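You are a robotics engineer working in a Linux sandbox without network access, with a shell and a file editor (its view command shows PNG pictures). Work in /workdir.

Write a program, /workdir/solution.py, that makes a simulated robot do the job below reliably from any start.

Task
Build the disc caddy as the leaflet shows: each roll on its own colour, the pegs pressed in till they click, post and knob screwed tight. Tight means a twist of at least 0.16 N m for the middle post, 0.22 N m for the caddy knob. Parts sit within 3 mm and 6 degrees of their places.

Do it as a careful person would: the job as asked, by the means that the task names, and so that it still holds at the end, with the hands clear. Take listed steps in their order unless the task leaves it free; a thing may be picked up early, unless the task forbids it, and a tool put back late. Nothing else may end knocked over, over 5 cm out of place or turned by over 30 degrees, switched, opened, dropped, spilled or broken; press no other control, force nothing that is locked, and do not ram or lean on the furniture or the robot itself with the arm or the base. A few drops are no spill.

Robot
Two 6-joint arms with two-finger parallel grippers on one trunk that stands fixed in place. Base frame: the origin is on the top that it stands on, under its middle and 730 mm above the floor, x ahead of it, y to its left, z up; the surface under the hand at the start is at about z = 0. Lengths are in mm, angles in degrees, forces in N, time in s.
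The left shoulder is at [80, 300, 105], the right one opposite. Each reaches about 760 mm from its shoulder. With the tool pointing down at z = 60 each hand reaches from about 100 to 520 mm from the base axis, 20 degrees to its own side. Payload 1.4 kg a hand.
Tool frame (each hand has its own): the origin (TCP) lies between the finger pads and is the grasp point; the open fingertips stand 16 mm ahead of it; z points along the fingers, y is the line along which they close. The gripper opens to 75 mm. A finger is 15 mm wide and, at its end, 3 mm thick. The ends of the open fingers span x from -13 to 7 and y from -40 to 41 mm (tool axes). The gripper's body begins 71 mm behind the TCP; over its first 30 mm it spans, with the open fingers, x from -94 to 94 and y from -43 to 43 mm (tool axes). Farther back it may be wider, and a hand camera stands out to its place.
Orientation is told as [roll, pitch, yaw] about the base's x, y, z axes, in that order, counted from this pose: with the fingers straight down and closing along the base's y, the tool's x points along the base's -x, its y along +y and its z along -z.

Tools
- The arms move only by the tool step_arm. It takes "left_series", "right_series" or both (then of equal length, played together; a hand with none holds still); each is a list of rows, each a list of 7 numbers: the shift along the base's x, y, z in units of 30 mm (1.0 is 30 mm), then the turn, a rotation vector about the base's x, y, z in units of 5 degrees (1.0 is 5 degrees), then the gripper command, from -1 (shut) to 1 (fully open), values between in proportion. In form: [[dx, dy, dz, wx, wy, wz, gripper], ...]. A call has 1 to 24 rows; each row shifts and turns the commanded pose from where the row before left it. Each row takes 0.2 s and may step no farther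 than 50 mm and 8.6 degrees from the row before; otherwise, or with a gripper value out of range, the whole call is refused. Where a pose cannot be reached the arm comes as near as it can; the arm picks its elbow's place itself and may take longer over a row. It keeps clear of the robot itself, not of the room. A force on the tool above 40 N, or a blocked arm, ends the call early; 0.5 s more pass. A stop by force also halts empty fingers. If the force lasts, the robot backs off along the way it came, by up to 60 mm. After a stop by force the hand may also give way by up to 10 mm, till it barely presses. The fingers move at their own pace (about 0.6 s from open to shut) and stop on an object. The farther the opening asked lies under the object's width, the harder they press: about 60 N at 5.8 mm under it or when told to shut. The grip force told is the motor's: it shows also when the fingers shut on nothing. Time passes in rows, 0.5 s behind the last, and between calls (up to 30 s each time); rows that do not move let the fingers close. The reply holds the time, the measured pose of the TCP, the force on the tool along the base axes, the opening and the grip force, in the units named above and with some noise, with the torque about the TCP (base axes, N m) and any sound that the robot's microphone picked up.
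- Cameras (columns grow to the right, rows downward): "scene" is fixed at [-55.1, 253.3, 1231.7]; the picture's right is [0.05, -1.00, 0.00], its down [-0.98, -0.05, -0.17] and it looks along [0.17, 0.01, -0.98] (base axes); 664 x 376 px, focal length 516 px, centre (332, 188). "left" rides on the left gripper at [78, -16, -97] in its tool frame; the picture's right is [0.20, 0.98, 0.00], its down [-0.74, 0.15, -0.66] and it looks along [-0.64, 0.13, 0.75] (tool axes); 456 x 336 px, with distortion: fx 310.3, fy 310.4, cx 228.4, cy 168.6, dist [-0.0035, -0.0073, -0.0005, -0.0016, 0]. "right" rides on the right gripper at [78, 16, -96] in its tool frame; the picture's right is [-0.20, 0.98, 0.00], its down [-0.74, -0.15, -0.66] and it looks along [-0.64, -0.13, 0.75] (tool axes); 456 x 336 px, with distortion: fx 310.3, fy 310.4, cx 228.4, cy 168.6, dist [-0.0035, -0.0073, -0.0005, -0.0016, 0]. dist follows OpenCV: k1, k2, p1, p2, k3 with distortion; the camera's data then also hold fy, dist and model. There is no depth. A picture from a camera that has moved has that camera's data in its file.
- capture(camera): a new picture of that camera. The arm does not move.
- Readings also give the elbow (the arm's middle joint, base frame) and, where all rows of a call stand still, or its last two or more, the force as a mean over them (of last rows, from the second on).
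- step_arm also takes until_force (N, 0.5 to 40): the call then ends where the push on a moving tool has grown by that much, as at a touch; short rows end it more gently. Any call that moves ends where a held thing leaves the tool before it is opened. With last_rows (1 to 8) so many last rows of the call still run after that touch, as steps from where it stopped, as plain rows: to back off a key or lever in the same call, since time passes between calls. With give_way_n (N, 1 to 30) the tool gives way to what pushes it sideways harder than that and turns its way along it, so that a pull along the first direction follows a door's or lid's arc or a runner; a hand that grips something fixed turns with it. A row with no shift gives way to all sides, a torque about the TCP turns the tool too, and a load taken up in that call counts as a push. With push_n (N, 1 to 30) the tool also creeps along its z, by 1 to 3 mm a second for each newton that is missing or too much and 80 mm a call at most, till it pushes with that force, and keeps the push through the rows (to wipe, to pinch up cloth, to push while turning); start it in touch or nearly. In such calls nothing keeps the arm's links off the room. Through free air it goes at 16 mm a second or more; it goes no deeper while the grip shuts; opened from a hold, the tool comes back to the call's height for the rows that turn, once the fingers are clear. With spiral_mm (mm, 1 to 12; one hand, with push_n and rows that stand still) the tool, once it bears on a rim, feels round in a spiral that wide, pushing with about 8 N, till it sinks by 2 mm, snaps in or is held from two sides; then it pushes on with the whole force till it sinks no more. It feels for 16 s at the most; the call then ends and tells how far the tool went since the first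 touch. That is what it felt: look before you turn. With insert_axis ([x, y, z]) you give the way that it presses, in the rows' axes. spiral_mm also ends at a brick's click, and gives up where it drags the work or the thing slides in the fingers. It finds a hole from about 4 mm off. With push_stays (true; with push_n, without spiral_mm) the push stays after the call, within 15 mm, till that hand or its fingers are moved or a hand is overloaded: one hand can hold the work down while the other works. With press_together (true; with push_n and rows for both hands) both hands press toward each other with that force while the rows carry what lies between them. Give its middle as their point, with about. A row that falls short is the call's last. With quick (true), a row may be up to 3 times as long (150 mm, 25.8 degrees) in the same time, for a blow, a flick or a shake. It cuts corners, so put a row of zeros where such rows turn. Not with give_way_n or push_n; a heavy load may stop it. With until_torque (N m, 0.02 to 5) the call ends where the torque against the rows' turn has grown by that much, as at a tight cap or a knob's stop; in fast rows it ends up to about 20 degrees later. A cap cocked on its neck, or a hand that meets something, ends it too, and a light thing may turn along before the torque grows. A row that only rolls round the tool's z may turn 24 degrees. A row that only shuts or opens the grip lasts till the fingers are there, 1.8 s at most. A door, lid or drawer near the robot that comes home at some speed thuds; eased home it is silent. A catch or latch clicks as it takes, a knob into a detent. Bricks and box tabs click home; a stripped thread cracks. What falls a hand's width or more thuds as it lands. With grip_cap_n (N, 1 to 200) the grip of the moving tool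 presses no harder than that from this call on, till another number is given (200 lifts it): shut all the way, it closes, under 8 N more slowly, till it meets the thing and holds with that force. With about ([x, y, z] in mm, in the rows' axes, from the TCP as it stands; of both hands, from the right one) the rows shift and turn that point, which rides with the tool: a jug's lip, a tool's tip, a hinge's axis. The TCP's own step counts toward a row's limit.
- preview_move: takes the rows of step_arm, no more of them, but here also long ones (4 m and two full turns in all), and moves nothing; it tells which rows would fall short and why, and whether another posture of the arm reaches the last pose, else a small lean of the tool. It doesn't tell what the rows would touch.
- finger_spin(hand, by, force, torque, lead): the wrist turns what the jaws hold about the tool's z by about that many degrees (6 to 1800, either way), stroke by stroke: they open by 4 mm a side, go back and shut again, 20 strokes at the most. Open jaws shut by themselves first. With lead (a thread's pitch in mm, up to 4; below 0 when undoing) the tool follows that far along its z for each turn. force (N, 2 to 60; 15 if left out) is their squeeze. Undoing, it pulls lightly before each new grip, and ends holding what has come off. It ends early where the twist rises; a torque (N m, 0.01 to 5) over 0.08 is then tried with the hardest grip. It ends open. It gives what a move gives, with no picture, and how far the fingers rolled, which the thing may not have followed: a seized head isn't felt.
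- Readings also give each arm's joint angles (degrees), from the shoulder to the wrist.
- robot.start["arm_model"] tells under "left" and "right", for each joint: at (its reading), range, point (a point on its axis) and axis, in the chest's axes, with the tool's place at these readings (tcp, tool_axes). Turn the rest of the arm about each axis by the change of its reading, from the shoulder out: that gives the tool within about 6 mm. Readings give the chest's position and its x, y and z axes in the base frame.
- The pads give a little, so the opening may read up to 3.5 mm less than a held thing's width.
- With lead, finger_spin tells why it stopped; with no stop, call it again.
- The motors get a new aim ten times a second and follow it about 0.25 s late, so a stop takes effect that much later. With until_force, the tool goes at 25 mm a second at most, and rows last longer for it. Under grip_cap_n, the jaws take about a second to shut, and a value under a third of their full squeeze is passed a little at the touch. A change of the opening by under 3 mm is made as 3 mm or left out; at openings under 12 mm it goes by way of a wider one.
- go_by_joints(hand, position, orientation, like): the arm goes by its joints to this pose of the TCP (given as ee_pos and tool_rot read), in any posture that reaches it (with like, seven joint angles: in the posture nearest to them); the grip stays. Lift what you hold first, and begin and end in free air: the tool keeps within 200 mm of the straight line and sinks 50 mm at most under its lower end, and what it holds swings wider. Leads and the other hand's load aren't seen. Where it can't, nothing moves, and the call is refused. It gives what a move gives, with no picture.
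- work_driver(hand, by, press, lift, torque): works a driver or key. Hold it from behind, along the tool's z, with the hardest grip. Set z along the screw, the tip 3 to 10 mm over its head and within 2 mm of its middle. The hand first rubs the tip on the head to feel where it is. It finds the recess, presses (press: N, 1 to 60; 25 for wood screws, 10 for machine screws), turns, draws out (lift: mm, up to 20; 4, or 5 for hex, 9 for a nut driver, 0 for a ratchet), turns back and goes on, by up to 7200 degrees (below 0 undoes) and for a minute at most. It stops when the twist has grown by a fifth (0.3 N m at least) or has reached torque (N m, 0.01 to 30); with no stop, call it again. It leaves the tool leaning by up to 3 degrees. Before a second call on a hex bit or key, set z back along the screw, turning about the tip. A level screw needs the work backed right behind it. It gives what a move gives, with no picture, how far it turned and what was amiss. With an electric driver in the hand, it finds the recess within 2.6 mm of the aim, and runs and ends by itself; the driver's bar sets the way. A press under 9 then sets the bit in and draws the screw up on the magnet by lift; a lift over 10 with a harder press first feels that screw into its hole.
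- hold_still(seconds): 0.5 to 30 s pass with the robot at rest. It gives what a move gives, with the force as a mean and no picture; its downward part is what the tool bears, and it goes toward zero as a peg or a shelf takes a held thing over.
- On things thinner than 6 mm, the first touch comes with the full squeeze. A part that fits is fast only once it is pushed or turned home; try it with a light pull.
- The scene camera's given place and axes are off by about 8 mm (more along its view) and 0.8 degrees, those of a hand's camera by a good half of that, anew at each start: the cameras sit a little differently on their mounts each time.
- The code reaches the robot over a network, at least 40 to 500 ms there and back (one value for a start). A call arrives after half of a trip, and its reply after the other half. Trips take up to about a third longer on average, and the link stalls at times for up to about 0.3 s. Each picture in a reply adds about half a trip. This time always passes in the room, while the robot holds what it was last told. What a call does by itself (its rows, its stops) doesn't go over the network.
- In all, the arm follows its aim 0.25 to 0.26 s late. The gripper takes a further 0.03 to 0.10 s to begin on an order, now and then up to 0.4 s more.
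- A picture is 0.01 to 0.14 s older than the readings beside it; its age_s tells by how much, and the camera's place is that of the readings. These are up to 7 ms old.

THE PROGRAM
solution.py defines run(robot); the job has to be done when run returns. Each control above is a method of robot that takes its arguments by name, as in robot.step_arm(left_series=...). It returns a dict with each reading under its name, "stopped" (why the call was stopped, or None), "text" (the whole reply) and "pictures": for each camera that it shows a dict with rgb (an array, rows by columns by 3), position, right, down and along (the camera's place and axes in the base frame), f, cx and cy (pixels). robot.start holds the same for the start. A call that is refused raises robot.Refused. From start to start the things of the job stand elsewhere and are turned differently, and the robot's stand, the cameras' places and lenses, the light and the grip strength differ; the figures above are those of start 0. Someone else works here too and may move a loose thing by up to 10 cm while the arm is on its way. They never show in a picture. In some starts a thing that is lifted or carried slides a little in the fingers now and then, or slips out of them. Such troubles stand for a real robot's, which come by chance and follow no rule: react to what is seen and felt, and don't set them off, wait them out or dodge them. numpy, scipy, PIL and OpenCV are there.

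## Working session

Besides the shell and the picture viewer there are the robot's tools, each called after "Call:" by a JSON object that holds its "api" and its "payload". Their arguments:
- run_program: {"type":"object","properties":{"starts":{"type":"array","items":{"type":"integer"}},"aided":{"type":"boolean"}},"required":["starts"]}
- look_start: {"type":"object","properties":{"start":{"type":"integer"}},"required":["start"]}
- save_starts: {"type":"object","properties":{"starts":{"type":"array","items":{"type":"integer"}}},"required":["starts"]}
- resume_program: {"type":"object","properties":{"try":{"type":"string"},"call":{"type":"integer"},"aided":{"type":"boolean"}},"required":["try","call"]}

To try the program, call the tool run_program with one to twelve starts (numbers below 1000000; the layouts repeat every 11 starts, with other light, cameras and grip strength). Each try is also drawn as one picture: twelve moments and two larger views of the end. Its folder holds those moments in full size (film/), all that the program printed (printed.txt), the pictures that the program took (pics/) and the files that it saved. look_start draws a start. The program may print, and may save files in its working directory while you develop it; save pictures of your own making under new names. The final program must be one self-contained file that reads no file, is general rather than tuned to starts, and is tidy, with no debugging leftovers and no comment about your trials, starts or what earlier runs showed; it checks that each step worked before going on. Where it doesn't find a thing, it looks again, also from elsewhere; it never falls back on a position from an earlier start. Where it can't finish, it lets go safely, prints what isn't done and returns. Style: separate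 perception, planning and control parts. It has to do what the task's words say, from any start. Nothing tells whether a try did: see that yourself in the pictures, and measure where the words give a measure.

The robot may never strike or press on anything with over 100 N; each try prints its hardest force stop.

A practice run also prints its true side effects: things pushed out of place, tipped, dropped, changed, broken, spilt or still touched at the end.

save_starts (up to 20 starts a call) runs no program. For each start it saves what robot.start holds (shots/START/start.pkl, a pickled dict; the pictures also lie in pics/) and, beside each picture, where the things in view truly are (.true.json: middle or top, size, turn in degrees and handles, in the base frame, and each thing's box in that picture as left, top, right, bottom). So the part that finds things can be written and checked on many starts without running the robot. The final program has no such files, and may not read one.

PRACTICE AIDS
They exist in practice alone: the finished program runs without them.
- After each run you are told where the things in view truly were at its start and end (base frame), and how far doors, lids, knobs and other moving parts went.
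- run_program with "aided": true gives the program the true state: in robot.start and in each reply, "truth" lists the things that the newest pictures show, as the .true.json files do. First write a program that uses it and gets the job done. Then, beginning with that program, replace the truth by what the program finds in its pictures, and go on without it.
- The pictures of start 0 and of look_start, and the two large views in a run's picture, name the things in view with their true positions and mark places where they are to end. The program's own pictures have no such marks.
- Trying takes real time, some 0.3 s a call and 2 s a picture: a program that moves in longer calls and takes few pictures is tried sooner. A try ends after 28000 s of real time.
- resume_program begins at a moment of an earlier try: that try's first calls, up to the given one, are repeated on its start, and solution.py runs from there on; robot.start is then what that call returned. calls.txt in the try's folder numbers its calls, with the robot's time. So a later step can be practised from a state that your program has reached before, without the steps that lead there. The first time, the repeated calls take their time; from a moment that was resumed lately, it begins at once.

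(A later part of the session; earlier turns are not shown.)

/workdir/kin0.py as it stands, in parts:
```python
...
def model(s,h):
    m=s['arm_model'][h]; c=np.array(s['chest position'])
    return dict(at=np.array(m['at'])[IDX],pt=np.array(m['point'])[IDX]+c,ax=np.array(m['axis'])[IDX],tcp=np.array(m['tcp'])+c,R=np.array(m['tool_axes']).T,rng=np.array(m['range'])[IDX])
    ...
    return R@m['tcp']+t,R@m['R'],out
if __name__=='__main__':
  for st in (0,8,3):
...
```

Call:
{"api": "run_program", "payload": {"starts": [8], "aided": true}}

```text
start 8: the program ran to its end; ended at 186 s after 163 calls; force stops 0; side effects: none; picture: runs/004_start8/film.png
truly, at the start (base frame, mm): caddy base middle [283.0, 153.0, 18.0], turned -83.0 degrees; disc roll middle [295.0, -97.0, 24.0], turned 89.0 degrees; disc roll middle [106.0, 83.0, 24.0], turned 96.0 degrees; disc roll middle [264.0, -15.0, 24.0], turned 115.0 degrees; disc roll middle [159.0, -103.0, 24.0], turned 69.0 degrees; disc roll middle [368.0, -12.0, 24.0], turned 88.0 degrees; caddy lid middle [419.0, 441.0, 13.0], turned 86.0 degrees; brass collar middle [385.0, -79.0, 8.0], turned 109.0 degrees; guide peg middle [146.0, 507.0, 48.0], turned 112.0 degrees; guide peg middle [161.0, 470.0, 48.0], turned 112.0 degrees; guide peg middle [207.0, 359.0, 48.0], turned 112.0 degrees; guide peg middle [190.0, 525.0, 48.0], turned 112.0 degrees; guide peg middle [205.0, 488.0, 48.0], turned 112.0 degrees; guide peg middle [251.0, 377.0, 48.0], turned 112.0 degrees; middle post middle [316.0, -195.0, 72.0], turned 84.0 degrees; caddy knob middle [261.0, -208.0, 19.0], turned 105.0 degrees
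truly, at the end (base frame, mm): caddy base middle [283.0, 153.0, 18.0], turned -83.0 degrees; disc roll middle [295.0, -97.0, 24.0], turned 89.0 degrees; disc roll middle [106.0, 83.0, 24.0], turned 96.0 degrees; disc roll middle [264.0, -15.0, 24.0], turned 115.0 degrees; disc roll middle [159.0, -103.0, 24.0], turned 69.0 degrees; disc roll middle [368.0, -12.0, 24.0], turned 88.0 degrees; caddy lid middle [419.0, 441.0, 13.0], turned 86.0 degrees; brass collar middle [385.0, -79.0, 8.0], turned 109.0 degrees; guide peg middle [146.0, 507.0, 48.0], turned 112.0 degrees; guide peg middle [192.0, 396.0, 48.0], turned 112.0 degrees; guide peg middle [207.0, 359.0, 48.0], turned 112.0 degrees; guide peg middle [236.0, 414.0, 48.0], turned 112.0 degrees; guide peg middle [251.0, 377.0, 48.0], turned 112.0 degrees; leaflet middle [554.0, 24.0, 133.0], turned -93.0 degrees; blossom disc middle [362.0, -288.0, 35.0], turned -90.0 degrees; blossom disc middle [324.0, -288.0, 35.0], turned -90.0 degrees
0.57] F [ 0.5  0.3 -0.2] tau [-0.15  0.01 -0.06 -0.11  0.09 -0.01] op 74.9 0.0
ax2 1 t 145.3 pos [282.2 152.6 104.3] err [ 0.6  1.  -0.6] dq [-0.27  0.04  0.25 -0.2  -0.2  -0.57] F [-0.9  1.8 -0.8] tau [-0.25  0.16  0.58  0.34  0.19 -0.07] op 74.9 0.0
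ax2 1 t 146.6 pos [282.2 152.6 104.3] err [ 0.6  1.  -1.3] dq [-0.27  0.05  0.3  -0.35 -0.2  -0.57] F [-0.9  1.   0.3] tau [-0.06 -0.08  0.27  0.32  0.06 -0.05] op 74.9 0.1
ax2 -1 t 147.8 pos [282.2 152.5 104.3] err [ 0.6  0.9 -0.6] dq [-0.27  0.04  0.15 -0.2  -0.2  -0.57] F [-1.2  1.  -0.4] tau [-0.02  0.08  0.47  0.34  0.02 -0.04] op 74.9 0.0
ax2 -1 t 149.1 pos [282.3 152.4 104.3] err [0.7 0.8 0.1] dq [-0.27  0.03  0.01 -0.04 -0.2  -0.57] F [-1.4  1.2 -0.4] tau [-0.02  0.11  0.57  0.43  0.04 -0.05] op 74.9 0.0
ax2 -1 t 150.3 pos [282.6 152.2 104.2] err [1.  0.6 0.7] dq [-0.27  0.01 -0.13  0.02 -0.2  -0.57] F [-0.7  0.5 -0.7] tau [ 0.01  0.2   0.4   0.2  -0.01 -0.02] op 74.9 0.0
ax2 -1 t 151.5 pos [282.7 152.2 103.5] err [1.1 0.6 0.7] dq [-0.27  0.   -0.08 -0.02 -0.2  -0.57] F [0.7 1.  1. ] tau [-0.29 -0.21 -0.18  0.07  0.21 -0.09] op 74.9 0.1
ax2 -1 t 152.8 pos [283.  152.5 103.1] err [1.4 0.9 1. ] dq [-0.27 -0.01 -0.12  0.03 -0.2  -0.57] F [ 0.7 -0.6  1.7] tau [ 0.   -0.38 -0.56 -0.11 -0.    0.04] op 74.9 0.0
ax2 -1 t 154.0 pos [283.  152.5 103.1] err [1.4 0.9 1.7] dq [-0.27 -0.03 -0.26  0.19 -0.2  -0.57] F [0.4 0.8 0. ] tau [-0.24  0.01  0.04  0.04  0.13 -0.04] op 74.9 0.0
ax2 -1 t 155.2 pos [282.6 152.1 102.6] err [1.  0.5 1.9] dq [-0.27 -0.04 -0.41  0.25 -0.2  -0.47] F [0.2 0.6 1.9] tau [-0.16 -0.45 -0.33  0.14  0.11 -0.03] op 74.9 0.2
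ax2 -1 t 156.4 pos [282.5 151.9 101.6] err [0.9 0.3 1.6] dq [-0.27 -0.06 -0.25  0.21 -0.2  -0.47] F [ 0.6 -0.4  0.7] tau [ 0.02 -0.21 -0.37 -0.18 -0.   -0.02] op 74.9 0.0
ax2 -1 t 157.7 pos [282.5 151.9 101.5] err [0.9 0.3 2.2] dq [-0.27 -0.07 -0.39  0.36 -0.2  -0.47] F [0.2 0.3 0.7] tau [-0.1  -0.12 -0.1   0.08  0.06 -0.02] op 74.9 0.1
ax2 -1 t 158.9 pos [282.3 152.2 100.3] err [0.7 0.6 1.7] dq [-0.17 -0.09 -0.23  0.22 -0.2  -0.47] F [-0.4  0.2  1. ] tau [ 0.04 -0.18 -0.02  0.22  0.02 -0.03] op 74.9 0.1
pegs [172.62 427.47 136.49]
pegs [195.28 437.5  114.17]
pegs [197.89 440.68 141.88]
pegs [192.74 442.11 114.17]
lid [397.85 433.42  88.75]
lid [435.58 447.15  31.41]
lid [429.81 445.05  35.26]
post [ 283.54 -222.38  171.17]
post [ 280.46 -201.38  174.6 ]
knob [ 232.59 -257.43  148.89]
rolls [275.19 -94.53 144.31]
rolls [289.53 -69.7  103.36]
collar [385.27 -78.76  54.97]
```

```bash
cd /workdir; ls runs
```

```text
002_start1
003_start8
004_start8
```

```bash
cd /workdir; cat > mont.py <<'EOF'
import cv2, numpy as np, pickle, sys
def montage(ims,out,cols=3,rot=True,labels=None,scale=1):
    L=[]
    for i,im in enumerate(ims):
        im=np.ascontiguousarray(im)
        if rot: im=cv2.rotate(im,cv2.ROTATE_180)
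        if scale!=1: im=cv2.resize(im,None,fx=scale,fy=scale,interpolation=cv2.INTER_CUBIC if scale>1 else cv2.INTER_AREA)
        if labels is not None: cv2.putText(im,str(labels[i]),(4,16),0,.5,(0,255,255),1)
        L.append(im)
    h=max(i.shape[0] for i in L); w=max(i.shape[1] for i in L)
    L=[cv2.copyMakeBorder(i,0,h-i.shape[0],0,w-i.shape[1],0) for i in L]
    while len(L)%cols: L.append(np.zeros_like(L[0]))
    cv2.imwrite(out,np.vstack([np.hstack(L[i:i+cols]) for i in range(0,len(L),cols)]))
def bgr(pic): return pic['rgb'][:,:,::-1]
EOF
python3 - <<'EOF'
from mont import *
L=pickle.load(open('runs/004_start8/log.pkl','rb'))
S=[l for l in L if l['kind']=='shot']
print(len(S),[s['tag'] for s in S][-12:])
montage([bgr(s['pic']) for s in S[-10:]]+[bgr(S[i]['pic']) for i in (2,9)],'tmp/a.png',labels=range(12))
EOF
grep -E "^ax|!" runs/004_start8/printed.txt | cut -c1-150 | head -44
```

```text
54 ['base', 'base', 'pegs', 'pegs', 'pegs', 'pegs', 'lid', 'lid', 'lid', 'rolls', 'rolls', 'collar']
ax0 1 t 92.0 pos [283.3 153.7 100.2] err [-0.4  0.7  0.2] dq [-0.14 -0.27  0.2  -0.03 -0.2  -0.44] F [-1.3  0.   0.4] tau [ 0.22 -0.06  0.25  0.32 -0.
ax0 1 t 93.4 pos [283.4 153.9 100.2] err [-1.   0.9  0.2] dq [-0.07 -0.4   0.35 -0.05 -0.2  -0.37] F [-0.9  0.8  0.7] tau [-0.05 -0.12  0.22  0.36  0.
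ax0 1 t 94.8 pos [283.5 154.   99.5] err [-1.6  1.  -0.5] dq [-0.   -0.33  0.5  -0.07 -0.2  -0.3 ] F [-2.4  1.4 -1. ] tau [ 0.03  0.3   0.98  0.66 -0.
ax0 1 t 96.2 pos [284.8 153.1  99.4] err [-1.   0.1 -0.6] dq [ 0.07 -0.15  0.35 -0.09 -0.2  -0.23] F [-1.5  1.2 -1. ] tau [-0.06  0.23  0.69  0.38  0.
ax0 1 t 97.7 pos [285.6 153.4  99.8] err [-0.9  0.4 -0.2] dq [-0.07 -0.18  0.3  -0.11 -0.2  -0.17] F [-2.1  1.6 -0.3] tau [-0.05  0.09  0.76  0.62  0.
ax0 1 t 99.1 pos [285.6 153.4  99.9] err [-1.6  0.4 -0.1] dq [ 0.   -0.31  0.44 -0.13 -0.2  -0.1 ] F [-1.2  0.3 -0.7] tau [ 0.1   0.19  0.46  0.26 -0.
ax0 1 t 100.5 pos [286.8 153.   99.7] err [-1.1  0.  -0.3] dq [ 0.07 -0.34  0.4  -0.16 -0.2  -0.03] F [-2.2  1.1 -1.1] tau [ 0.04  0.28  0.87  0.54 -0
ax0 1 t 102.0 pos [287.7 152.4  99.9] err [-0.9 -0.6 -0.1] dq [ 0.14 -0.17  0.25 -0.18 -0.2   0.04] F [-1.1  0.4 -0.5] tau [ 0.04  0.11  0.39  0.23 -0
ax0 -1 t 103.4 pos [287.8 152.4  99.9] err [-0.1 -0.6 -0.1] dq [ 0.07 -0.04  0.1  -0.16 -0.2  -0.03] F [-2.2  0.2 -0.7] tau [ 0.25  0.19  0.67  0.44 -
ax0 -1 t 104.6 pos [287.9 152.4  99.9] err [ 0.7 -0.6 -0.1] dq [-0.1  -0.01 -0.06 -0.13 -0.2  -0.1 ] F [-0.6  0.   0.2] tau [ 0.09 -0.05  0.09  0.13 -
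ax0 -1 t 105.8 pos [287.6 152.2 100. ] err [ 1.1 -0.8  0. ] dq [-0.07  0.12 -0.2  -0.11 -0.2  -0.17] F [0.1 0.6 0.6] tau [-0.17 -0.13 -0.04  0.1   0.0
ax0 -1 t 107.1 pos [287.5 152.1 100. ] err [ 1.7 -0.9  0. ] dq [-0.13  0.25 -0.35 -0.09 -0.2  -0.23] F [ 1.6 -0.4  0.5] tau [-0.16 -0.15 -0.53 -0.37  
ax0 -1 t 108.3 pos [286.  152.5  98.8] err [ 0.9 -0.5 -1.2] dq [-0.1   0.37 -0.1  -0.07 -0.2  -0.3 ] F [ 1.8 -0.3  1.6] tau [-0.2  -0.37 -0.74 -0.29  
ax0 -1 t 109.5 pos [285.3 152.9  98.9] err [ 0.9 -0.1 -1.1] dq [-0.17  0.4  -0.05 -0.05 -0.2  -0.37] F [ 1.5 -0.7  0.4] tau [-0.04 -0.09 -0.5  -0.36  
ax0 -1 t 110.8 pos [285.2 152.9  98.9] err [ 1.5 -0.1 -1.1] dq [-0.24  0.53 -0.2  -0.03 -0.2  -0.44] F [ 1.7 -1.6  1. ] tau [ 0.11 -0.25 -0.8  -0.49 -
ax0 -1 t 112.0 pos [284.  153.5  98.2] err [ 1.   0.5 -1.8] dq [-0.21  0.45 -0.05 -0.11 -0.2  -0.41] F [ 2.4 -1.4  1.4] tau [-0.02 -0.36 -1.02 -0.59  
ax0 -1 t 113.2 pos [283.3 153.5  98.4] err [ 1.   0.5 -1.6] dq [-0.28  0.38  0.01 -0.09 -0.2  -0.48] F [ 1.6 -1.4  0.3] tau [ 0.1  -0.06 -0.59 -0.46 -
ax0 -1 t 114.5 pos [283.3 153.5  98.4] err [ 1.7  0.5 -1.6] dq [-0.35  0.51 -0.14 -0.07 -0.2  -0.55] F [ 2.1 -0.6  0.4] tau [-0.14 -0.09 -0.62 -0.46  
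ax1 1 t 115.7 pos [282.6 154.1  98.6] err [ 1.   0.4 -1.4] dq [-0.24  0.39 -0.14 -0.05 -0.2  -0.44] F [1.9 0.1 0.6] tau [-0.28 -0.15 -0.53 -0.34  0.19
ax1 1 t 117.0 pos [282.3 154.6  98.9] err [ 0.7  0.2 -1.1] dq [-0.14  0.27 -0.13 -0.04 -0.2  -0.34] F [3.1 0.2 0.5] tau [-0.51 -0.15 -0.78 -0.59  0.3 
ax1 1 t 118.2 pos [282.3 154.6  98.9] err [ 0.7 -0.5 -1.1] dq [-0.03  0.35 -0.23 -0.03 -0.2  -0.23] F [ 1.4 -0.2 -0.3] tau [-0.16  0.07 -0.27 -0.31  0
ax1 1 t 119.4 pos [281.9 155.4  98.6] err [ 0.3 -0.4 -1.4] dq [-0.02  0.44 -0.02 -0.02 -0.2  -0.22] F [ 1.  -1.8  0.1] tau [ 0.27 -0.03 -0.5  -0.42 -0
ax1 1 t 120.7 pos [281.8 156.1  99. ] err [ 0.2 -0.4 -1. ] dq [-0.01  0.32 -0.01 -0.01 -0.2  -0.11] F [ 1.5 -0.1  1.3] tau [-0.2  -0.35 -0.65 -0.28  0
ax1 1 t 121.9 pos [281.8 156.1  99. ] err [ 0.2 -1.1 -1. ] dq [ 0.1   0.4  -0.11  0.01 -0.2   0.  ] F [ 0.1 -0.4  1.1] tau [ 0.06 -0.26 -0.3  -0.02 -0
ax1 1 t 123.1 pos [282.1 156.1  98.9] err [ 0.5 -1.8 -1.1] dq [ 0.11  0.48 -0.2  -0.08 -0.2   0.11] F [ 1.4 -1.7  1.5] tau [ 0.2  -0.35 -0.84 -0.41 -0
ax1 1 t 124.3 pos [281.6 156.9  98.6] err [ 0.  -1.7 -1.4] dq [ 0.22  0.46 -0.09 -0.07 -0.2   0.12] F [ 0.4 -1.6  0.2] tau [ 0.3  -0.03 -0.34 -0.25 -0
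ax1 -1 t 125.6 pos [281.5 156.9  98.6] err [-0.1 -1.  -1.4] dq [ 0.11  0.38  0.   -0.08 -0.2   0.01] F [ 1.2 -0.6 -0.5] tau [-0.09  0.07 -0.3  -0.39  
ax1 -1 t 126.8 pos [281.4 156.6  98.6] err [-0.2 -0.6 -1.4] dq [ 0.1   0.3   0.09 -0.09 -0.2  -0.1 ] F [ 0.6 -1.2 -0.4] tau [ 0.19  0.09 -0.23 -0.29 -
ax1 -1 t 128.1 pos [281.3 156.4  98.6] err [-0.3 -0.1 -1.4] dq [-0.01  0.22  0.19 -0.11 -0.2  -0.21] F [-0.3  0.8 -0.3] tau [-0.1   0.09  0.26  0.16  
ax1 -1 t 129.3 pos [281.3 156.4  98.6] err [-0.3  0.6 -1.4] dq [-0.12  0.14  0.28 -0.12 -0.2  -0.32] F [-1.3  0.6 -0.7] tau [ 0.    0.22  0.56  0.35 -
ax1 -1 t 130.5 pos [281.6 155.3  99.1] err [ 0.   0.2 -0.9] dq [-0.13  0.05  0.17 -0.13 -0.2  -0.33] F [-0.6  0.7 -0.1] tau [-0.04  0.05  0.27  0.22  
ax1 -1 t 131.8 pos [281.6 155.3  99.1] err [ 0.   0.9 -0.9] dq [-0.24 -0.03  0.27 -0.14 -0.2  -0.44] F [-0.3  0.3  0.5] tau [-0.02 -0.1   0.03  0.14 -
ax1 -1 t 133.0 pos [281.7 154.8  99. ] err [ 0.1  1.1 -1. ] dq [-0.24 -0.01  0.26 -0.15 -0.2  -0.44] F [-0.4  0.7  0.3] tau [-0.09 -0.11  0.09  0.15  
ax1 -1 t 134.2 pos [282.7 153.7 100. ] err [1.1 0.7 0. ] dq [-0.25 -0.09  0.06 -0.17 -0.2  -0.55] F [ 1.   0.2 -0.6] tau [-0.17  0.16 -0.06 -0.19  0.1
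ax1 -1 t 135.5 pos [282.1 152.8 100.2] err [0.5 0.5 0.2] dq [-0.16 -0.17  0.15 -0.18 -0.2  -0.46] F [0.2 0.2 0. ] tau [-0.04 -0.   -0.02 -0.02  0.02 -
ax1 -1 t 136.7 pos [282.  152.7  99.8] err [ 0.4  1.1 -0.2] dq [-0.27 -0.16  0.25 -0.19 -0.2  -0.57] F [-1.2  1.1 -0.5] tau [-0.01  0.12  0.51  0.35  
ax2 1 t 137.9 pos [282.  152.7  99.8] err [ 0.4  1.1 -0.9] dq [-0.27 -0.14  0.39 -0.35 -0.2  -0.57] F [-1.2  2.1 -1.1] tau [-0.22  0.24  0.75  0.42  0
ax2 1 t 139.2 pos [282.3 152.5 100.6] err [ 0.7  0.9 -0.8] dq [-0.27 -0.13  0.34 -0.31 -0.2  -0.57] F [-1.2  1.6 -0.5] tau [-0.18  0.13  0.6   0.43  0
ax2 1 t 140.4 pos [282.3 152.4 100.6] err [ 0.7  0.8 -1.5] dq [-0.27 -0.11  0.48 -0.47 -0.2  -0.57] F [-1.4  0.1 -0.5] tau [ 0.2   0.14  0.44  0.28 -0
ax2 1 t 141.7 pos [282.4 152.5 101.6] err [ 0.8  0.9 -1.2] dq [-0.27  0.    0.32 -0.42 -0.2  -0.57] F [-0.7  1.9 -0.9] tau [-0.27  0.23  0.62  0.36  0
ax2 1 t 142.9 pos [281.9 152.8 101.7] err [ 0.3  1.2 -1.8] dq [-0.27  0.01  0.47 -0.38 -0.2  -0.57] F [-0.5  1.2 -0.8] tau [-0.18  0.15  0.4   0.17  0
ax2 1 t 144.1 pos [282.6 152.3 103. ] err [ 1.   0.7 -1.2] dq [-0.27 -0.07  0.21 -0.34 -0.2  -0.57] F [ 0.5  0.3 -0.2] tau [-0.15  0.01 -0.06 -0.11  0
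ax2 1 t 145.3 pos [282.2 152.6 104.3] err [ 0.6  1.  -0.6] dq [-0.27  0.04  0.25 -0.2  -0.2  -0.57] F [-0.9  1.8 -0.8] tau [-0.25  0.16  0.58  0.34  0
ax2 1 t 146.6 pos [282.2 152.6 104.3] err [ 0.6  1.  -1.3] dq [-0.27  0.05  0.3  -0.35 -0.2  -0.57] F [-0.9  1.   0.3] tau [-0.06 -0.08  0.27  0.32  0
```

View /workdir/tmp/a.png

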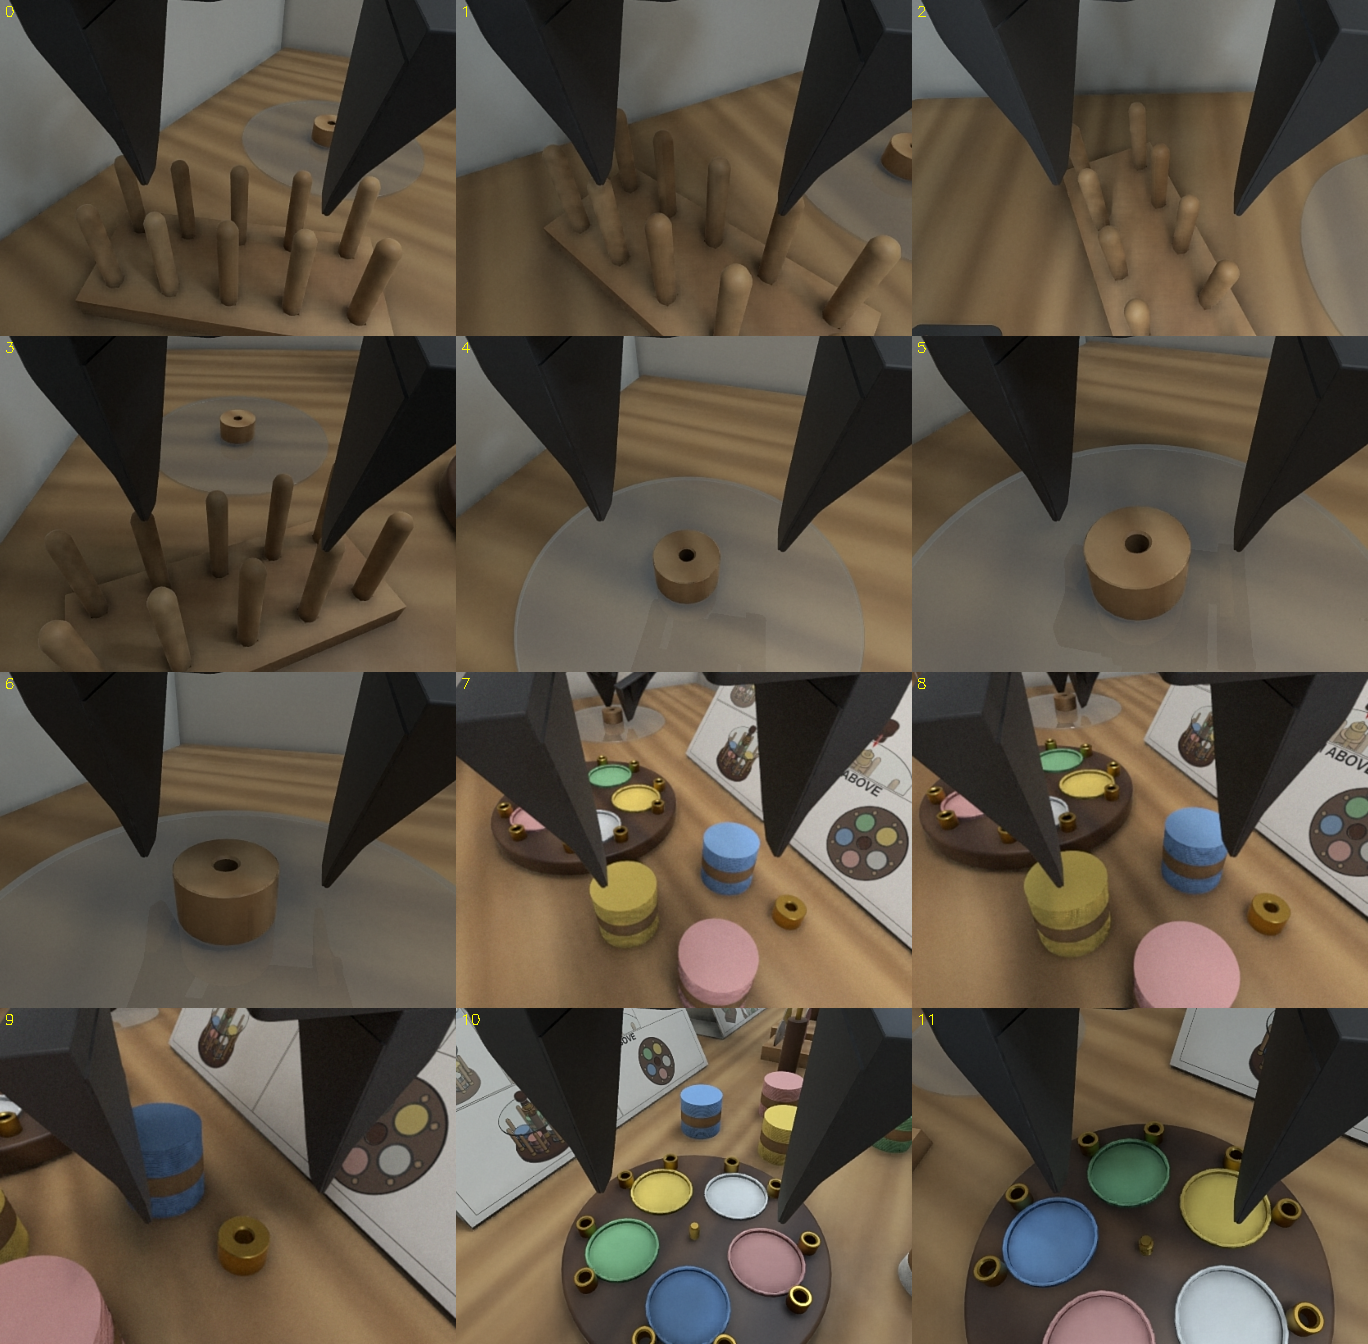

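```bash
cd /workdir; python3 - <<'EOF'
from mont import *
L=pickle.load(open('runs/004_start8/log.pkl','rb'))
S=[l for l in L if l['kind']=='shot']
montage([bgr(S[i]['pic']) for i in (19,38)],'tmp/a.png',cols=1,scale=2.6)
EOF
```

```text
(no output)
```

View /workdir/tmp/a.png

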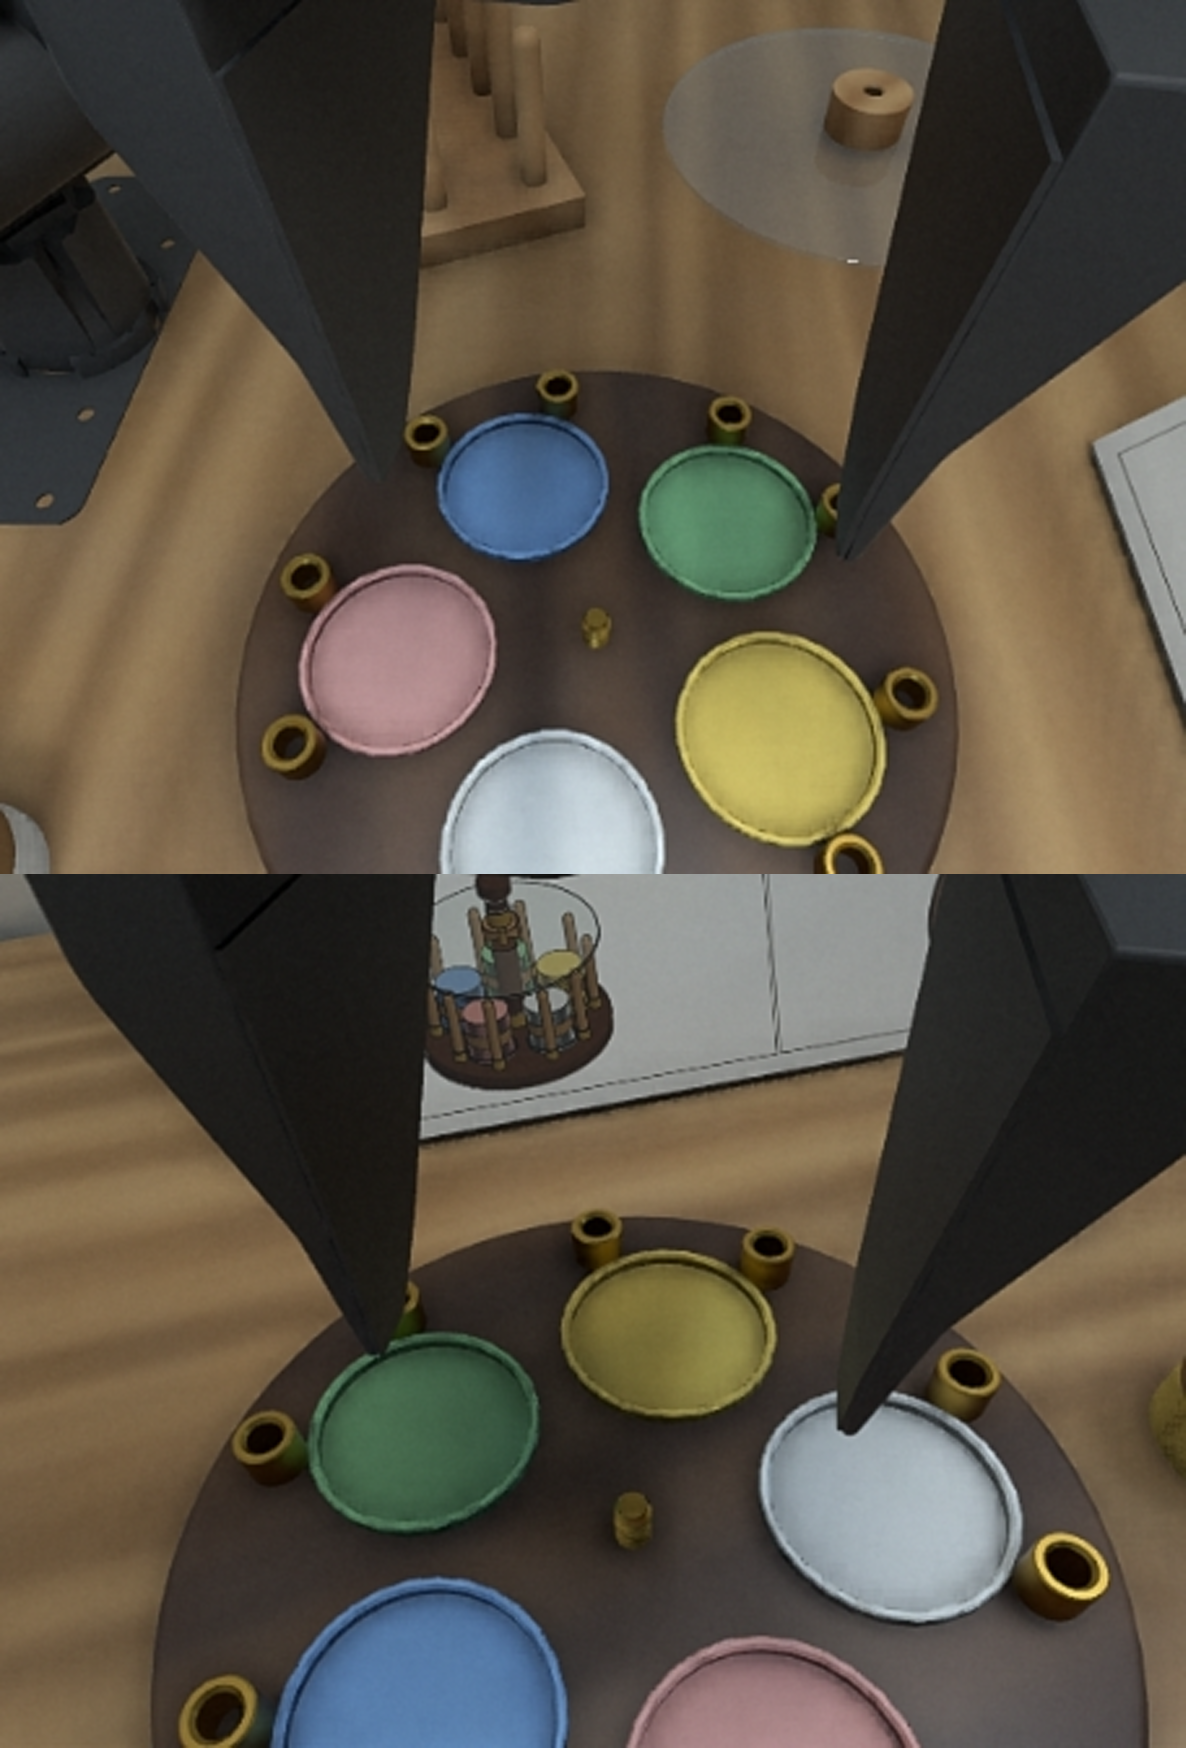

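```bash
cd /workdir; python3 - <<'EOF'
from mont import *
ims=[]
for i in range(12):
    s=pickle.load(open(f'shots/{i}/start.pkl','rb'))
    im=bgr(s['pictures']['left'])[80:200,100:380]
    ims.append(im)
montage(ims,'tmp/a.png',cols=3,scale=1.6,labels=range(12))
EOF
cat > vis0.py <<'EOF'
import numpy as np, cv2
from scipy.spatial.transform import Rotation as Rot
def ortho(R): u,_,v=np.linalg.svd(R); return u@v
class Cam:
    def __init__(s,pic,p=None,R=None):
        s.pic=pic; s.p=np.array(pic['position'],float) if p is None else p
        s.R=ortho(np.array([pic['right'],pic['down'],pic['along']]).T) if R is None else R
        s.f=np.array([pic['f'],pic.get('fy',pic['f'])]); s.c=np.array([pic['cx'],pic['cy']]); s.d=np.array(pic.get('dist',np.zeros(5)))
    def moved(s,x): return Cam(s.pic,s.p+x[:3],Rot.from_rotvec(x[3:],degrees=True).as_matrix()@s.R)
    def proj(s,P):
        c=(np.asarray(P)-s.p)@s.R; x=c[...,0]/c[...,2]; y=c[...,1]/c[...,2]; r=np.minimum(x*x+y*y,2); k1,k2,p1,p2,k3=s.d
        k=1+r*(k1+r*(k2+r*k3))
        return np.stack([x*k+2*p1*x*y+p2*(r+2*x*x),y*k+p1*(r+2*y*y)+2*p2*x*y],-1)*s.f+s.c
    def ray(s,uv):
        K=np.array([[s.f[0],0,s.c[0]],[0,s.f[1],s.c[1]],[0,0,1]])
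        n=cv2.undistortPoints(np.array(uv,float).reshape(-1,1,2),K,s.d).reshape(-1,2)
        return np.c_[n,np.ones(len(n))]@s.R.T
    def hit(s,uv,z):
        r=s.ray(uv); return s.p+r*((z-s.p[2])/r[:,2])[:,None]
def sample(img,uv):
    sh=uv.shape[:-1]; m=uv.reshape(sh[0],-1,2).astype(np.float32)
    return cv2.remap(img,m[...,0],m[...,1],cv2.INTER_LINEAR,borderMode=cv2.BORDER_REPLICATE).reshape(sh+img.shape[2:])
def edges(img,uv,n,rng,pol):
    """pol: (N,3) colour direction of (outside-inside)"""
    t=np.arange(-rng-1,rng+1.01,.5); tan=n[:,::-1]*[1,-1]
    pr=sum(sample(img,uv[:,None]+n[:,None]*t[None,:,None]+k*tan[:,None]) for k in(-.7,0,.7))/3
    g=np.einsum('ntc,nc->nt',pr[:,4:]-pr[:,:-4]+pr[:,3:-1]-pr[:,1:-3],pol)/2; t=t[2:-2]
    k=np.clip(np.argmax(g*np.exp(-.5*(t/rng)**2),1),1,len(t)-2); i=np.arange(len(k))
    a,b,c=g[i,k-1],g[i,k],g[i,k+1]
    ok=(b>=a)&(b>=c)
    return t[k]+.25*np.clip((a-c)/np.minimum(a-2*b+c,-1e-6),-2,2),b*ok
EOF
```

```text
(no output)
```

View /workdir/tmp/a.png

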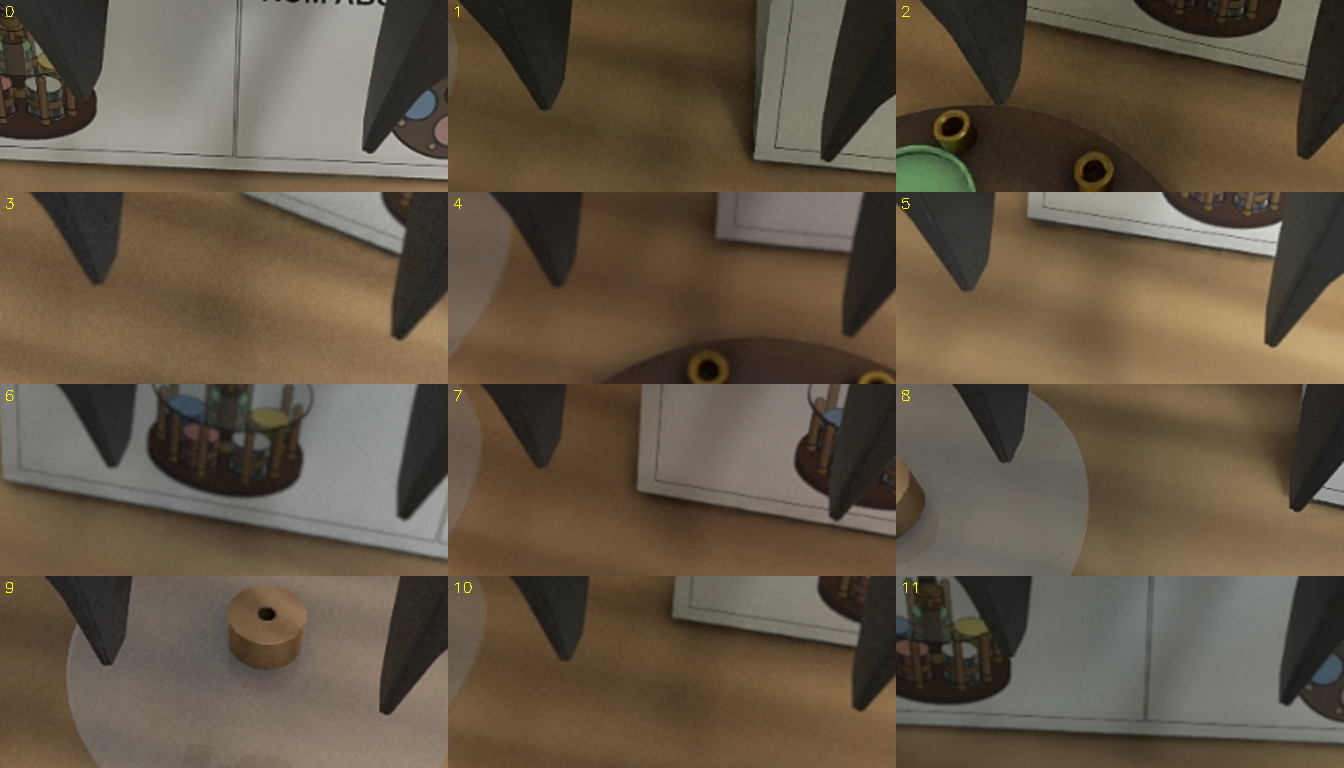

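```bash
cd /workdir; cat > ba0.py <<'EOF'
from vis0 import *
from mont import *
from scipy.optimize import least_squares
from scipy.sparse import lil_matrix
np.set_printoptions(precision=2,suppress=True,linewidth=170)
L=pickle.load(open('runs/004_start8/log.pkl','rb'))
S=[l for l in L if l['kind']=='shot' and l['tag']=='base']
B=np.array([283,153,0.]); 
# finger mask from temporal statistics
st=np.array([s['pic']['rgb'] for s in S]).astype(np.float32)
fm=(np.percentile(st[...,0]-st[...,2],75,axis=0)<8)&(np.percentile(st.mean(3),75,axis=0)<90)
fm=cv2.dilate(cv2.morphologyEx(fm.astype(np.uint8),cv2.MORPH_OPEN,np.ones((3,3))),np.ones((9,9)))
COL=np.array([[80,140,95],[80,120,180],[190,130,135],[190,195,205],[190,170,60]],float) # green blue pink white yellow ccw
G0=dict(yaw=7.,rp=60.,ro=28.5,zr=23.,zb=20.,rs=91.,da=13.,zs=30.,rh=4.3,rso=7.,R=106.,ron=28.5,rst=3.,zst=36.)
names=[k for k in G0 if k not in('R','zb','yaw')]
def circ(c,r,z,th): return np.stack([c[0]+r*np.cos(th),c[1]+r*np.sin(th),z+0*th],-1)
def curves(G):
    out=[]
    for k in range(5):
        a=np.radians(G['yaw']+72*k); c=B[:2]+G['rp']*np.array([np.cos(a),np.sin(a)])
        out.append((c,G['ro'],G['zr'],'far',60,-(COL[k]-[60,45,45])))
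        out.append((c,G['ron'],G['zb'],'near',60,-(COL[k]-[60,45,45])))
        for sg in(-1,1):
            b=a+sg*np.radians(G['da']); c=B[:2]+G['rs']*np.array([np.cos(b),np.sin(b)])
            out.append((c,G['rh'],G['zs'],'all',16,np.array([1,.8,.1])))
            out.append((c,G['rso'],G['zs'],'far',20,-np.array([.7,.7,-.5])))
    out.append((B[:2],G['R'],G['zb'],'far',200,np.array([1,.8,.4])))
    return out
def pts(G,ci,th):
    C=curves(G); c=np.array([k[0] for k in C])[ci]; r=np.array([k[1] for k in C])[ci]; z=np.array([k[2] for k in C])[ci]
    return circ(c.T,r,z,th)
def measure(cam,img,G,rng):
    ci=[];th=[];pol=[]
    for i,(c,r,z,side,n,p) in enumerate(curves(G)):
        t=np.arange(n)*2*np.pi/n; P=circ(c,r,z,t); f=((cam.p-P)[:,:2]*np.c_[np.cos(t),np.sin(t)]).sum(1)
        t=t[(f<0) if side=='far' else (f>0) if side=='near' else f<1e9]
        if n<30 and rng>4: continue
        ci+=[i]*len(t); th+=list(t); pol+=[p/np.linalg.norm(p)]*len(t)
    ci=np.array(ci);th=np.array(th);pol=np.array(pol)
    uv=cam.proj(pts(G,ci,th)); tn=cam.proj(pts(G,ci,th+.01))-uv; tn/=np.linalg.norm(tn,axis=1)[:,None]; n=tn[:,::-1]*[-1,1]
    ok=(uv>4).all(1)&(uv[:,0]<451)&(uv[:,1]<331); ok[ok]=fm[uv[ok,1].astype(int),uv[ok,0].astype(int)]==0
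    ci,th,pol,uv,n=ci[ok],th[ok],pol[ok],uv[ok],n[ok]
    d,s=edges(img,uv,n,rng,pol); ok=s>12
    return ci[ok],th[ok],(uv+n*d[:,None])[ok],n[ok]
def res(cam,G,m): return ((cam.proj(pts(G,m[0],m[1]))-m[2])*m[3]).sum(1)
def coarse(cam,img,G):
    t=np.zeros((336,456,3),np.float32); m=np.zeros((336,456),np.uint8); th=np.arange(60)*np.pi/30
    P=cam.proj(circ(B,106,20,th)).astype(np.int32); cv2.fillPoly(t,[P],(60,45,45)); cv2.fillPoly(m,[P],1)
    for k in range(5): cv2.fillPoly(t,[cam.proj(circ(curves(G)[k*6][0],28,22,th)).astype(np.int32)],tuple(COL[k]))
    t=(t-t[m>0].mean(0))*m[...,None]; I=(img-img.mean((0,1)))*(fm==0)[...,None]
    r=cv2.matchTemplate(cv2.copyMakeBorder(I,50,50,50,50,0),t,cv2.TM_CCORR); y,x=np.unravel_index(r.argmax(),r.shape)
    return cam.moved(np.r_[0,0,0,cam.R@np.degrees([(y-50)/310,-(x-50)/310,0])])
if __name__=='__main__':
    G=dict(G0); cams=[]; imgs=[s['pic']['rgb'].astype(np.float32) for s in S]
    for s,img in zip(S,imgs):
        cam=coarse(Cam(s['pic']),img,G)
        for rng in(12,8,5):
            m=measure(cam,img,G,rng); cam=cam.moved(least_squares(lambda x:np.r_[res(cam.moved(x),G,m),x[:3]/5],np.zeros(6),loss='cauchy',f_scale=rng/4).x)
        cams.append(cam)
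    for rng in(5,4,4,3,2.5,2):
        M=[measure(c,i,G,rng) for c,i in zip(cams,imgs)]
        def f(x):
            g=dict(G,**dict(zip(names,x[:len(names)]))); X=x[len(names):].reshape(-1,6)
            return np.concatenate([res(c.moved(d),g,m) for c,d,m in zip(cams,X,M)])
        N=[len(m[0]) for m in M]; sp=lil_matrix((sum(N),len(names)+6*len(M)),dtype=int); sp[:,:len(names)]=1; o=0
        for i,n in enumerate(N): sp[o:o+n,len(names)+6*i:len(names)+6*i+6]=1; o+=n
        r=least_squares(f,np.r_[[G[k] for k in names],np.zeros(6*len(M))],jac_sparsity=sp,loss='cauchy',f_scale=rng/5,x_scale='jac',max_nfev=15,diff_step=None)
        G.update(zip(names,r.x)); cams=[c.moved(d) for c,d in zip(cams,r.x[len(names):].reshape(-1,6))]
        print({k:round(float(v),2) for k,v in G.items()},np.median(abs(r.fun)))
    pickle.dump((G,[(c.p,c.R) for c in cams]),open('tmp/ba0.pkl','wb'))
    out=[]
    for i in(19,38):
        im=cv2.resize(bgr(S[i]['pic']),None,fx=2.4,fy=2.4,interpolation=cv2.INTER_CUBIC)
        for u in cams[i].proj(pts(G,*M[i][:2])): cv2.circle(im,tuple(np.round((u+.5)*2.4-.5).astype(int)),1,(0,0,255),-1)
        out.append(im)
    montage(out,'tmp/a.png',cols=1)
    for s,c in zip(S,cams):
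        c0=Cam(s['pic']); print(c.p-c0.p,Rot.from_matrix(c.R@c0.R.T).as_rotvec(degrees=True),s['r']['left_joint angles'])
EOF
time python3 ba0.py
```

```text
{'yaw': 7.0, 'rp': 59.72, 'ro': 28.68, 'zr': 22.92, 'zb': 20.0, 'rs': 91.0, 'da': 13.0, 'zs': 30.0, 'rh': 4.3, 'rso': 7.0, 'R': 106.0, 'ron': 28.6, 'rst': 3.0, 'zst': 36.0} 0.7268047227202814
{'yaw': 7.0, 'rp': 59.67, 'ro': 28.73, 'zr': 22.78, 'zb': 20.0, 'rs': 91.43, 'da': 12.57, 'zs': 30.38, 'rh': 4.26, 'rso': 7.37, 'R': 106.0, 'ron': 28.63, 'rst': 3.0, 'zst': 36.0} 0.6868473141349325
{'yaw': 7.0, 'rp': 59.66, 'ro': 28.77, 'zr': 22.67, 'zb': 20.0, 'rs': 91.8, 'da': 12.29, 'zs': 30.39, 'rh': 4.33, 'rso': 8.0, 'R': 106.0, 'ron': 28.65, 'rst': 3.0, 'zst': 36.0} 0.6647069190807069
{'yaw': 7.0, 'rp': 59.69, 'ro': 28.79, 'zr': 22.6, 'zb': 20.0, 'rs': 91.88, 'da': 12.13, 'zs': 30.5, 'rh': 4.32, 'rso': 8.22, 'R': 106.0, 'ron': 28.68, 'rst': 3.0, 'zst': 36.0} 0.510200016996151
{'yaw': 7.0, 'rp': 59.7, 'ro': 28.79, 'zr': 22.56, 'zb': 20.0, 'rs': 91.89, 'da': 12.09, 'zs': 30.55, 'rh': 4.35, 'rso': 8.39, 'R': 106.0, 'ron': 28.7, 'rst': 3.0, 'zst': 36.0} 0.43140318423222573
{'yaw': 7.0, 'rp': 59.7, 'ro': 28.82, 'zr': 22.5, 'zb': 20.0, 'rs': 91.86, 'da': 12.08, 'zs': 30.58, 'rh': 4.35, 'rso': 8.41, 'R': 106.0, 'ron': 28.71, 'rst': 3.0, 'zst': 36.0} 0.3545507796447543
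[-28.2   28.8  -28.06] [-4.02 -2.4  -2.88] [25.3, -2.2, 0.0, 101.1, 81.7, 82.3, -106.1]
[ -0.54  19.89 -25.31] [-0.76  2.64 -5.5 ] [26.9, -7.3, 0.0, 105.7, 78.2, 82.7, -74.7]
[ 30.48  34.55 -22.41] [-2.05  7.35 -8.94] [30.8, -10.7, 0.0, 108.4, 75.5, 85.6, -40.8]
[-11.01  15.98  20.03] [4.99 6.28 0.41] [36.1, -10.8, 0.0, 109.0, 74.2, 90.7, -5.7]
[-11.84  44.37  11.22] [-1.99  5.54 -1.72] [39.7, -7.9, 0.0, 106.3, 75.4, 94.9, 27.8]
[-8.14  3.31  5.18] [5.35 5.86 1.86] [41.4, -3.0, 0.0, 101.7, 78.6, 97.3, 59.6]
[ -2.69  -2.87 -19.27] [8.11 6.41 1.62] [41.0, 2.1, 0.0, 97.0, 82.2, 97.6, 89.1]
[ 26.57 -25.36  -5.42] [-1.21  2.93  1.85] [20.7, -5.3, 0.0, 116.9, 66.3, 83.8, 98.9]
[-4.69 -2.69 -7.67] [ 2.56 -0.47 -0.74] [20.4, 1.9, 0.0, 109.9, 69.0, 83.1, 68.9]
[37.29  2.17 -4.86] [2.63 0.61 0.84] [23.7, 8.8, 0.0, 102.4, 72.6, 83.9, 42.8]
[-5.39 16.59  7.85] [3.37 8.36 0.26] [28.5, 13.5, 0.0, 96.7, 75.9, 86.2, 17.4]
[-6.71  4.52 -3.14] [ 1.99 -2.24  0.39] [34.0, 14.8, 0.0, 95.2, 76.9, 89.1, -7.2]
[ -0.18 -25.51   0.77] [ 0.93 -5.9   1.02] [39.5, 13.5, 0.0, 97.0, 76.5, 92.0, -31.5]
[-28.3   24.68   1.1 ] [ 1.34 -1.24  0.26] [44.2, 8.2, 0.0, 103.4, 73.6, 94.8, -56.8]
[-28.91 -23.61   5.68] [ 3.   -3.18  0.86] [46.7, 0.8, 0.0, 111.1, 70.3, 96.6, -84.4]
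[-26.98 -29.96   5.13] [ 3.84 -2.93  0.49] [46.2, -7.3, 0.0, 118.8, 67.0, 96.8, -115.2]
[-78.64  65.87 -28.47] [-10.23 -13.79   1.09] [42.6, -1.3, 0.0, 100.3, 82.4, 96.8, -89.4]
[-38.08   9.23  -8.73] [ 3.87 -1.16  1.14] [27.2, 6.8, 0.0, 91.9, 84.9, 84.4, 45.2]
[-82.77  25.3  -35.41] [  0.09 -13.54   1.41] [25.0, 1.6, 0.0, 97.5, 81.7, 83.2, 73.0]
[-76.81  29.24 -12.49] [ -1.35 -10.72   0.14] [24.6, -4.2, 0.0, 103.0, 78.4, 83.4, 102.9]
[  5.07 -21.73  -2.32] [-2.85 -2.1   0.29] [6.2, -8.0, 0.0, 124.5, 60.7, 68.4, 85.2]
[-15.54 -16.96  -2.45] [-1.07  4.11  0.43] [8.6, 8.5, 0.0, 108.5, 71.1, 69.1, 56.3]
[27.78  7.4  -2.92] [ 1.32 -1.71 -0.26] [15.5, 21.6, 0.0, 92.0, 82.0, 74.2, 32.3]
[ 12.49 -27.64   4.34] [ 0.82 -3.53  0.4 ] [51.3, 21.4, 0.0, 91.8, 83.6, 103.1, -47.7]
[-15.85 -20.61   5.05] [ 0.53 -0.27  0.21] [58.1, 9.6, 0.0, 107.5, 74.2, 108.9, -70.8]
[-25.48 -29.26   5.22] [ 2.9  -2.89  0.77] [60.5, -6.9, 0.0, 123.8, 64.0, 111.6, -100.3]
[-2.49  3.12  3.38] [ 3.16 -1.03  3.01] [33.1, -2.8, 0.0, 113.0, 69.3, 82.2, -98.8]
[12.64 20.71 -7.26] [ 1.92  7.21 -7.11] [34.5, -3.9, 0.0, 114.1, 63.8, 84.7, -51.9]
[-8.59 -7.82  2.66] [-1.75 -5.22  1.96] [35.2, -3.7, 0.0, 113.8, 62.1, 90.4, -6.8]
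[-14.11 -25.12 -32.04] [11.36 -1.05 11.04] [35.1, -1.4, 0.0, 111.6, 64.2, 95.8, 37.7]
[-5.31  5.16 -5.59] [ 1.16 -0.7  -2.22] [34.1, 1.0, 0.0, 109.0, 70.2, 97.8, 81.9]
[-23.28   8.04  -9.87] [4.31 0.56 2.22] [58.4, -4.9, 0.0, 108.4, 75.8, 112.7, 77.0]
[-27.23  13.04   2.47] [1.88 1.36 2.76] [55.2, -21.5, 0.0, 121.3, 66.7, 109.3, 41.5]
[-8.6  -1.89  4.12] [6.49 5.28 1.48] [39.2, -32.4, 0.0, 127.8, 61.9, 93.6, -3.2]
[ -7.26  -0.46 -47.26] [-9.05 -7.07  1.94] [18.8, -28.6, 0.0, 125.9, 64.7, 75.2, -50.3]
[-7.93  1.3  -1.57] [-1.4  -1.33  4.41] [8.9, -13.1, 0.0, 115.1, 74.3, 67.5, -91.9]
[-13.02   0.72   2.52] [6.6  5.33 1.81] [32.7, 8.6, 0.0, 100.9, 70.4, 89.8, 2.4]
[-14.76 -12.23   1.  ] [9.4  4.92 3.37] [32.7, 8.6, 0.0, 100.9, 70.4, 89.8, 2.4]
[-12.38  19.13   8.56] [3.33 6.63 0.03] [32.7, 8.8, 0.0, 100.9, 70.4, 89.8, 2.4]
[-13.71   6.22   1.44] [4.99 5.5  1.77] [32.7, 9.1, 0.0, 100.6, 70.4, 89.8, 2.4]
[-15.95  -9.7    0.32] [8.59 4.9  3.23] [32.5, 9.2, 0.0, 100.4, 70.4, 89.8, 2.4]
[-11.42  17.68   8.53] [3.5  7.01 0.11] [32.5, 9.2, 0.0, 100.4, 70.4, 89.8, 2.4]
[-14.09   3.82   1.16] [5.53 5.36 1.57] [32.5, 9.3, 0.0, 100.2, 70.4, 89.8, 2.4]
[-13.13  23.87   3.87] [ 1.63  6.11 -0.63] [32.5, 9.6, 0.0, 99.9, 70.4, 89.8, 2.4]
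real	0m20.634s
user	0m19.768s
sys	0m0.370s
```

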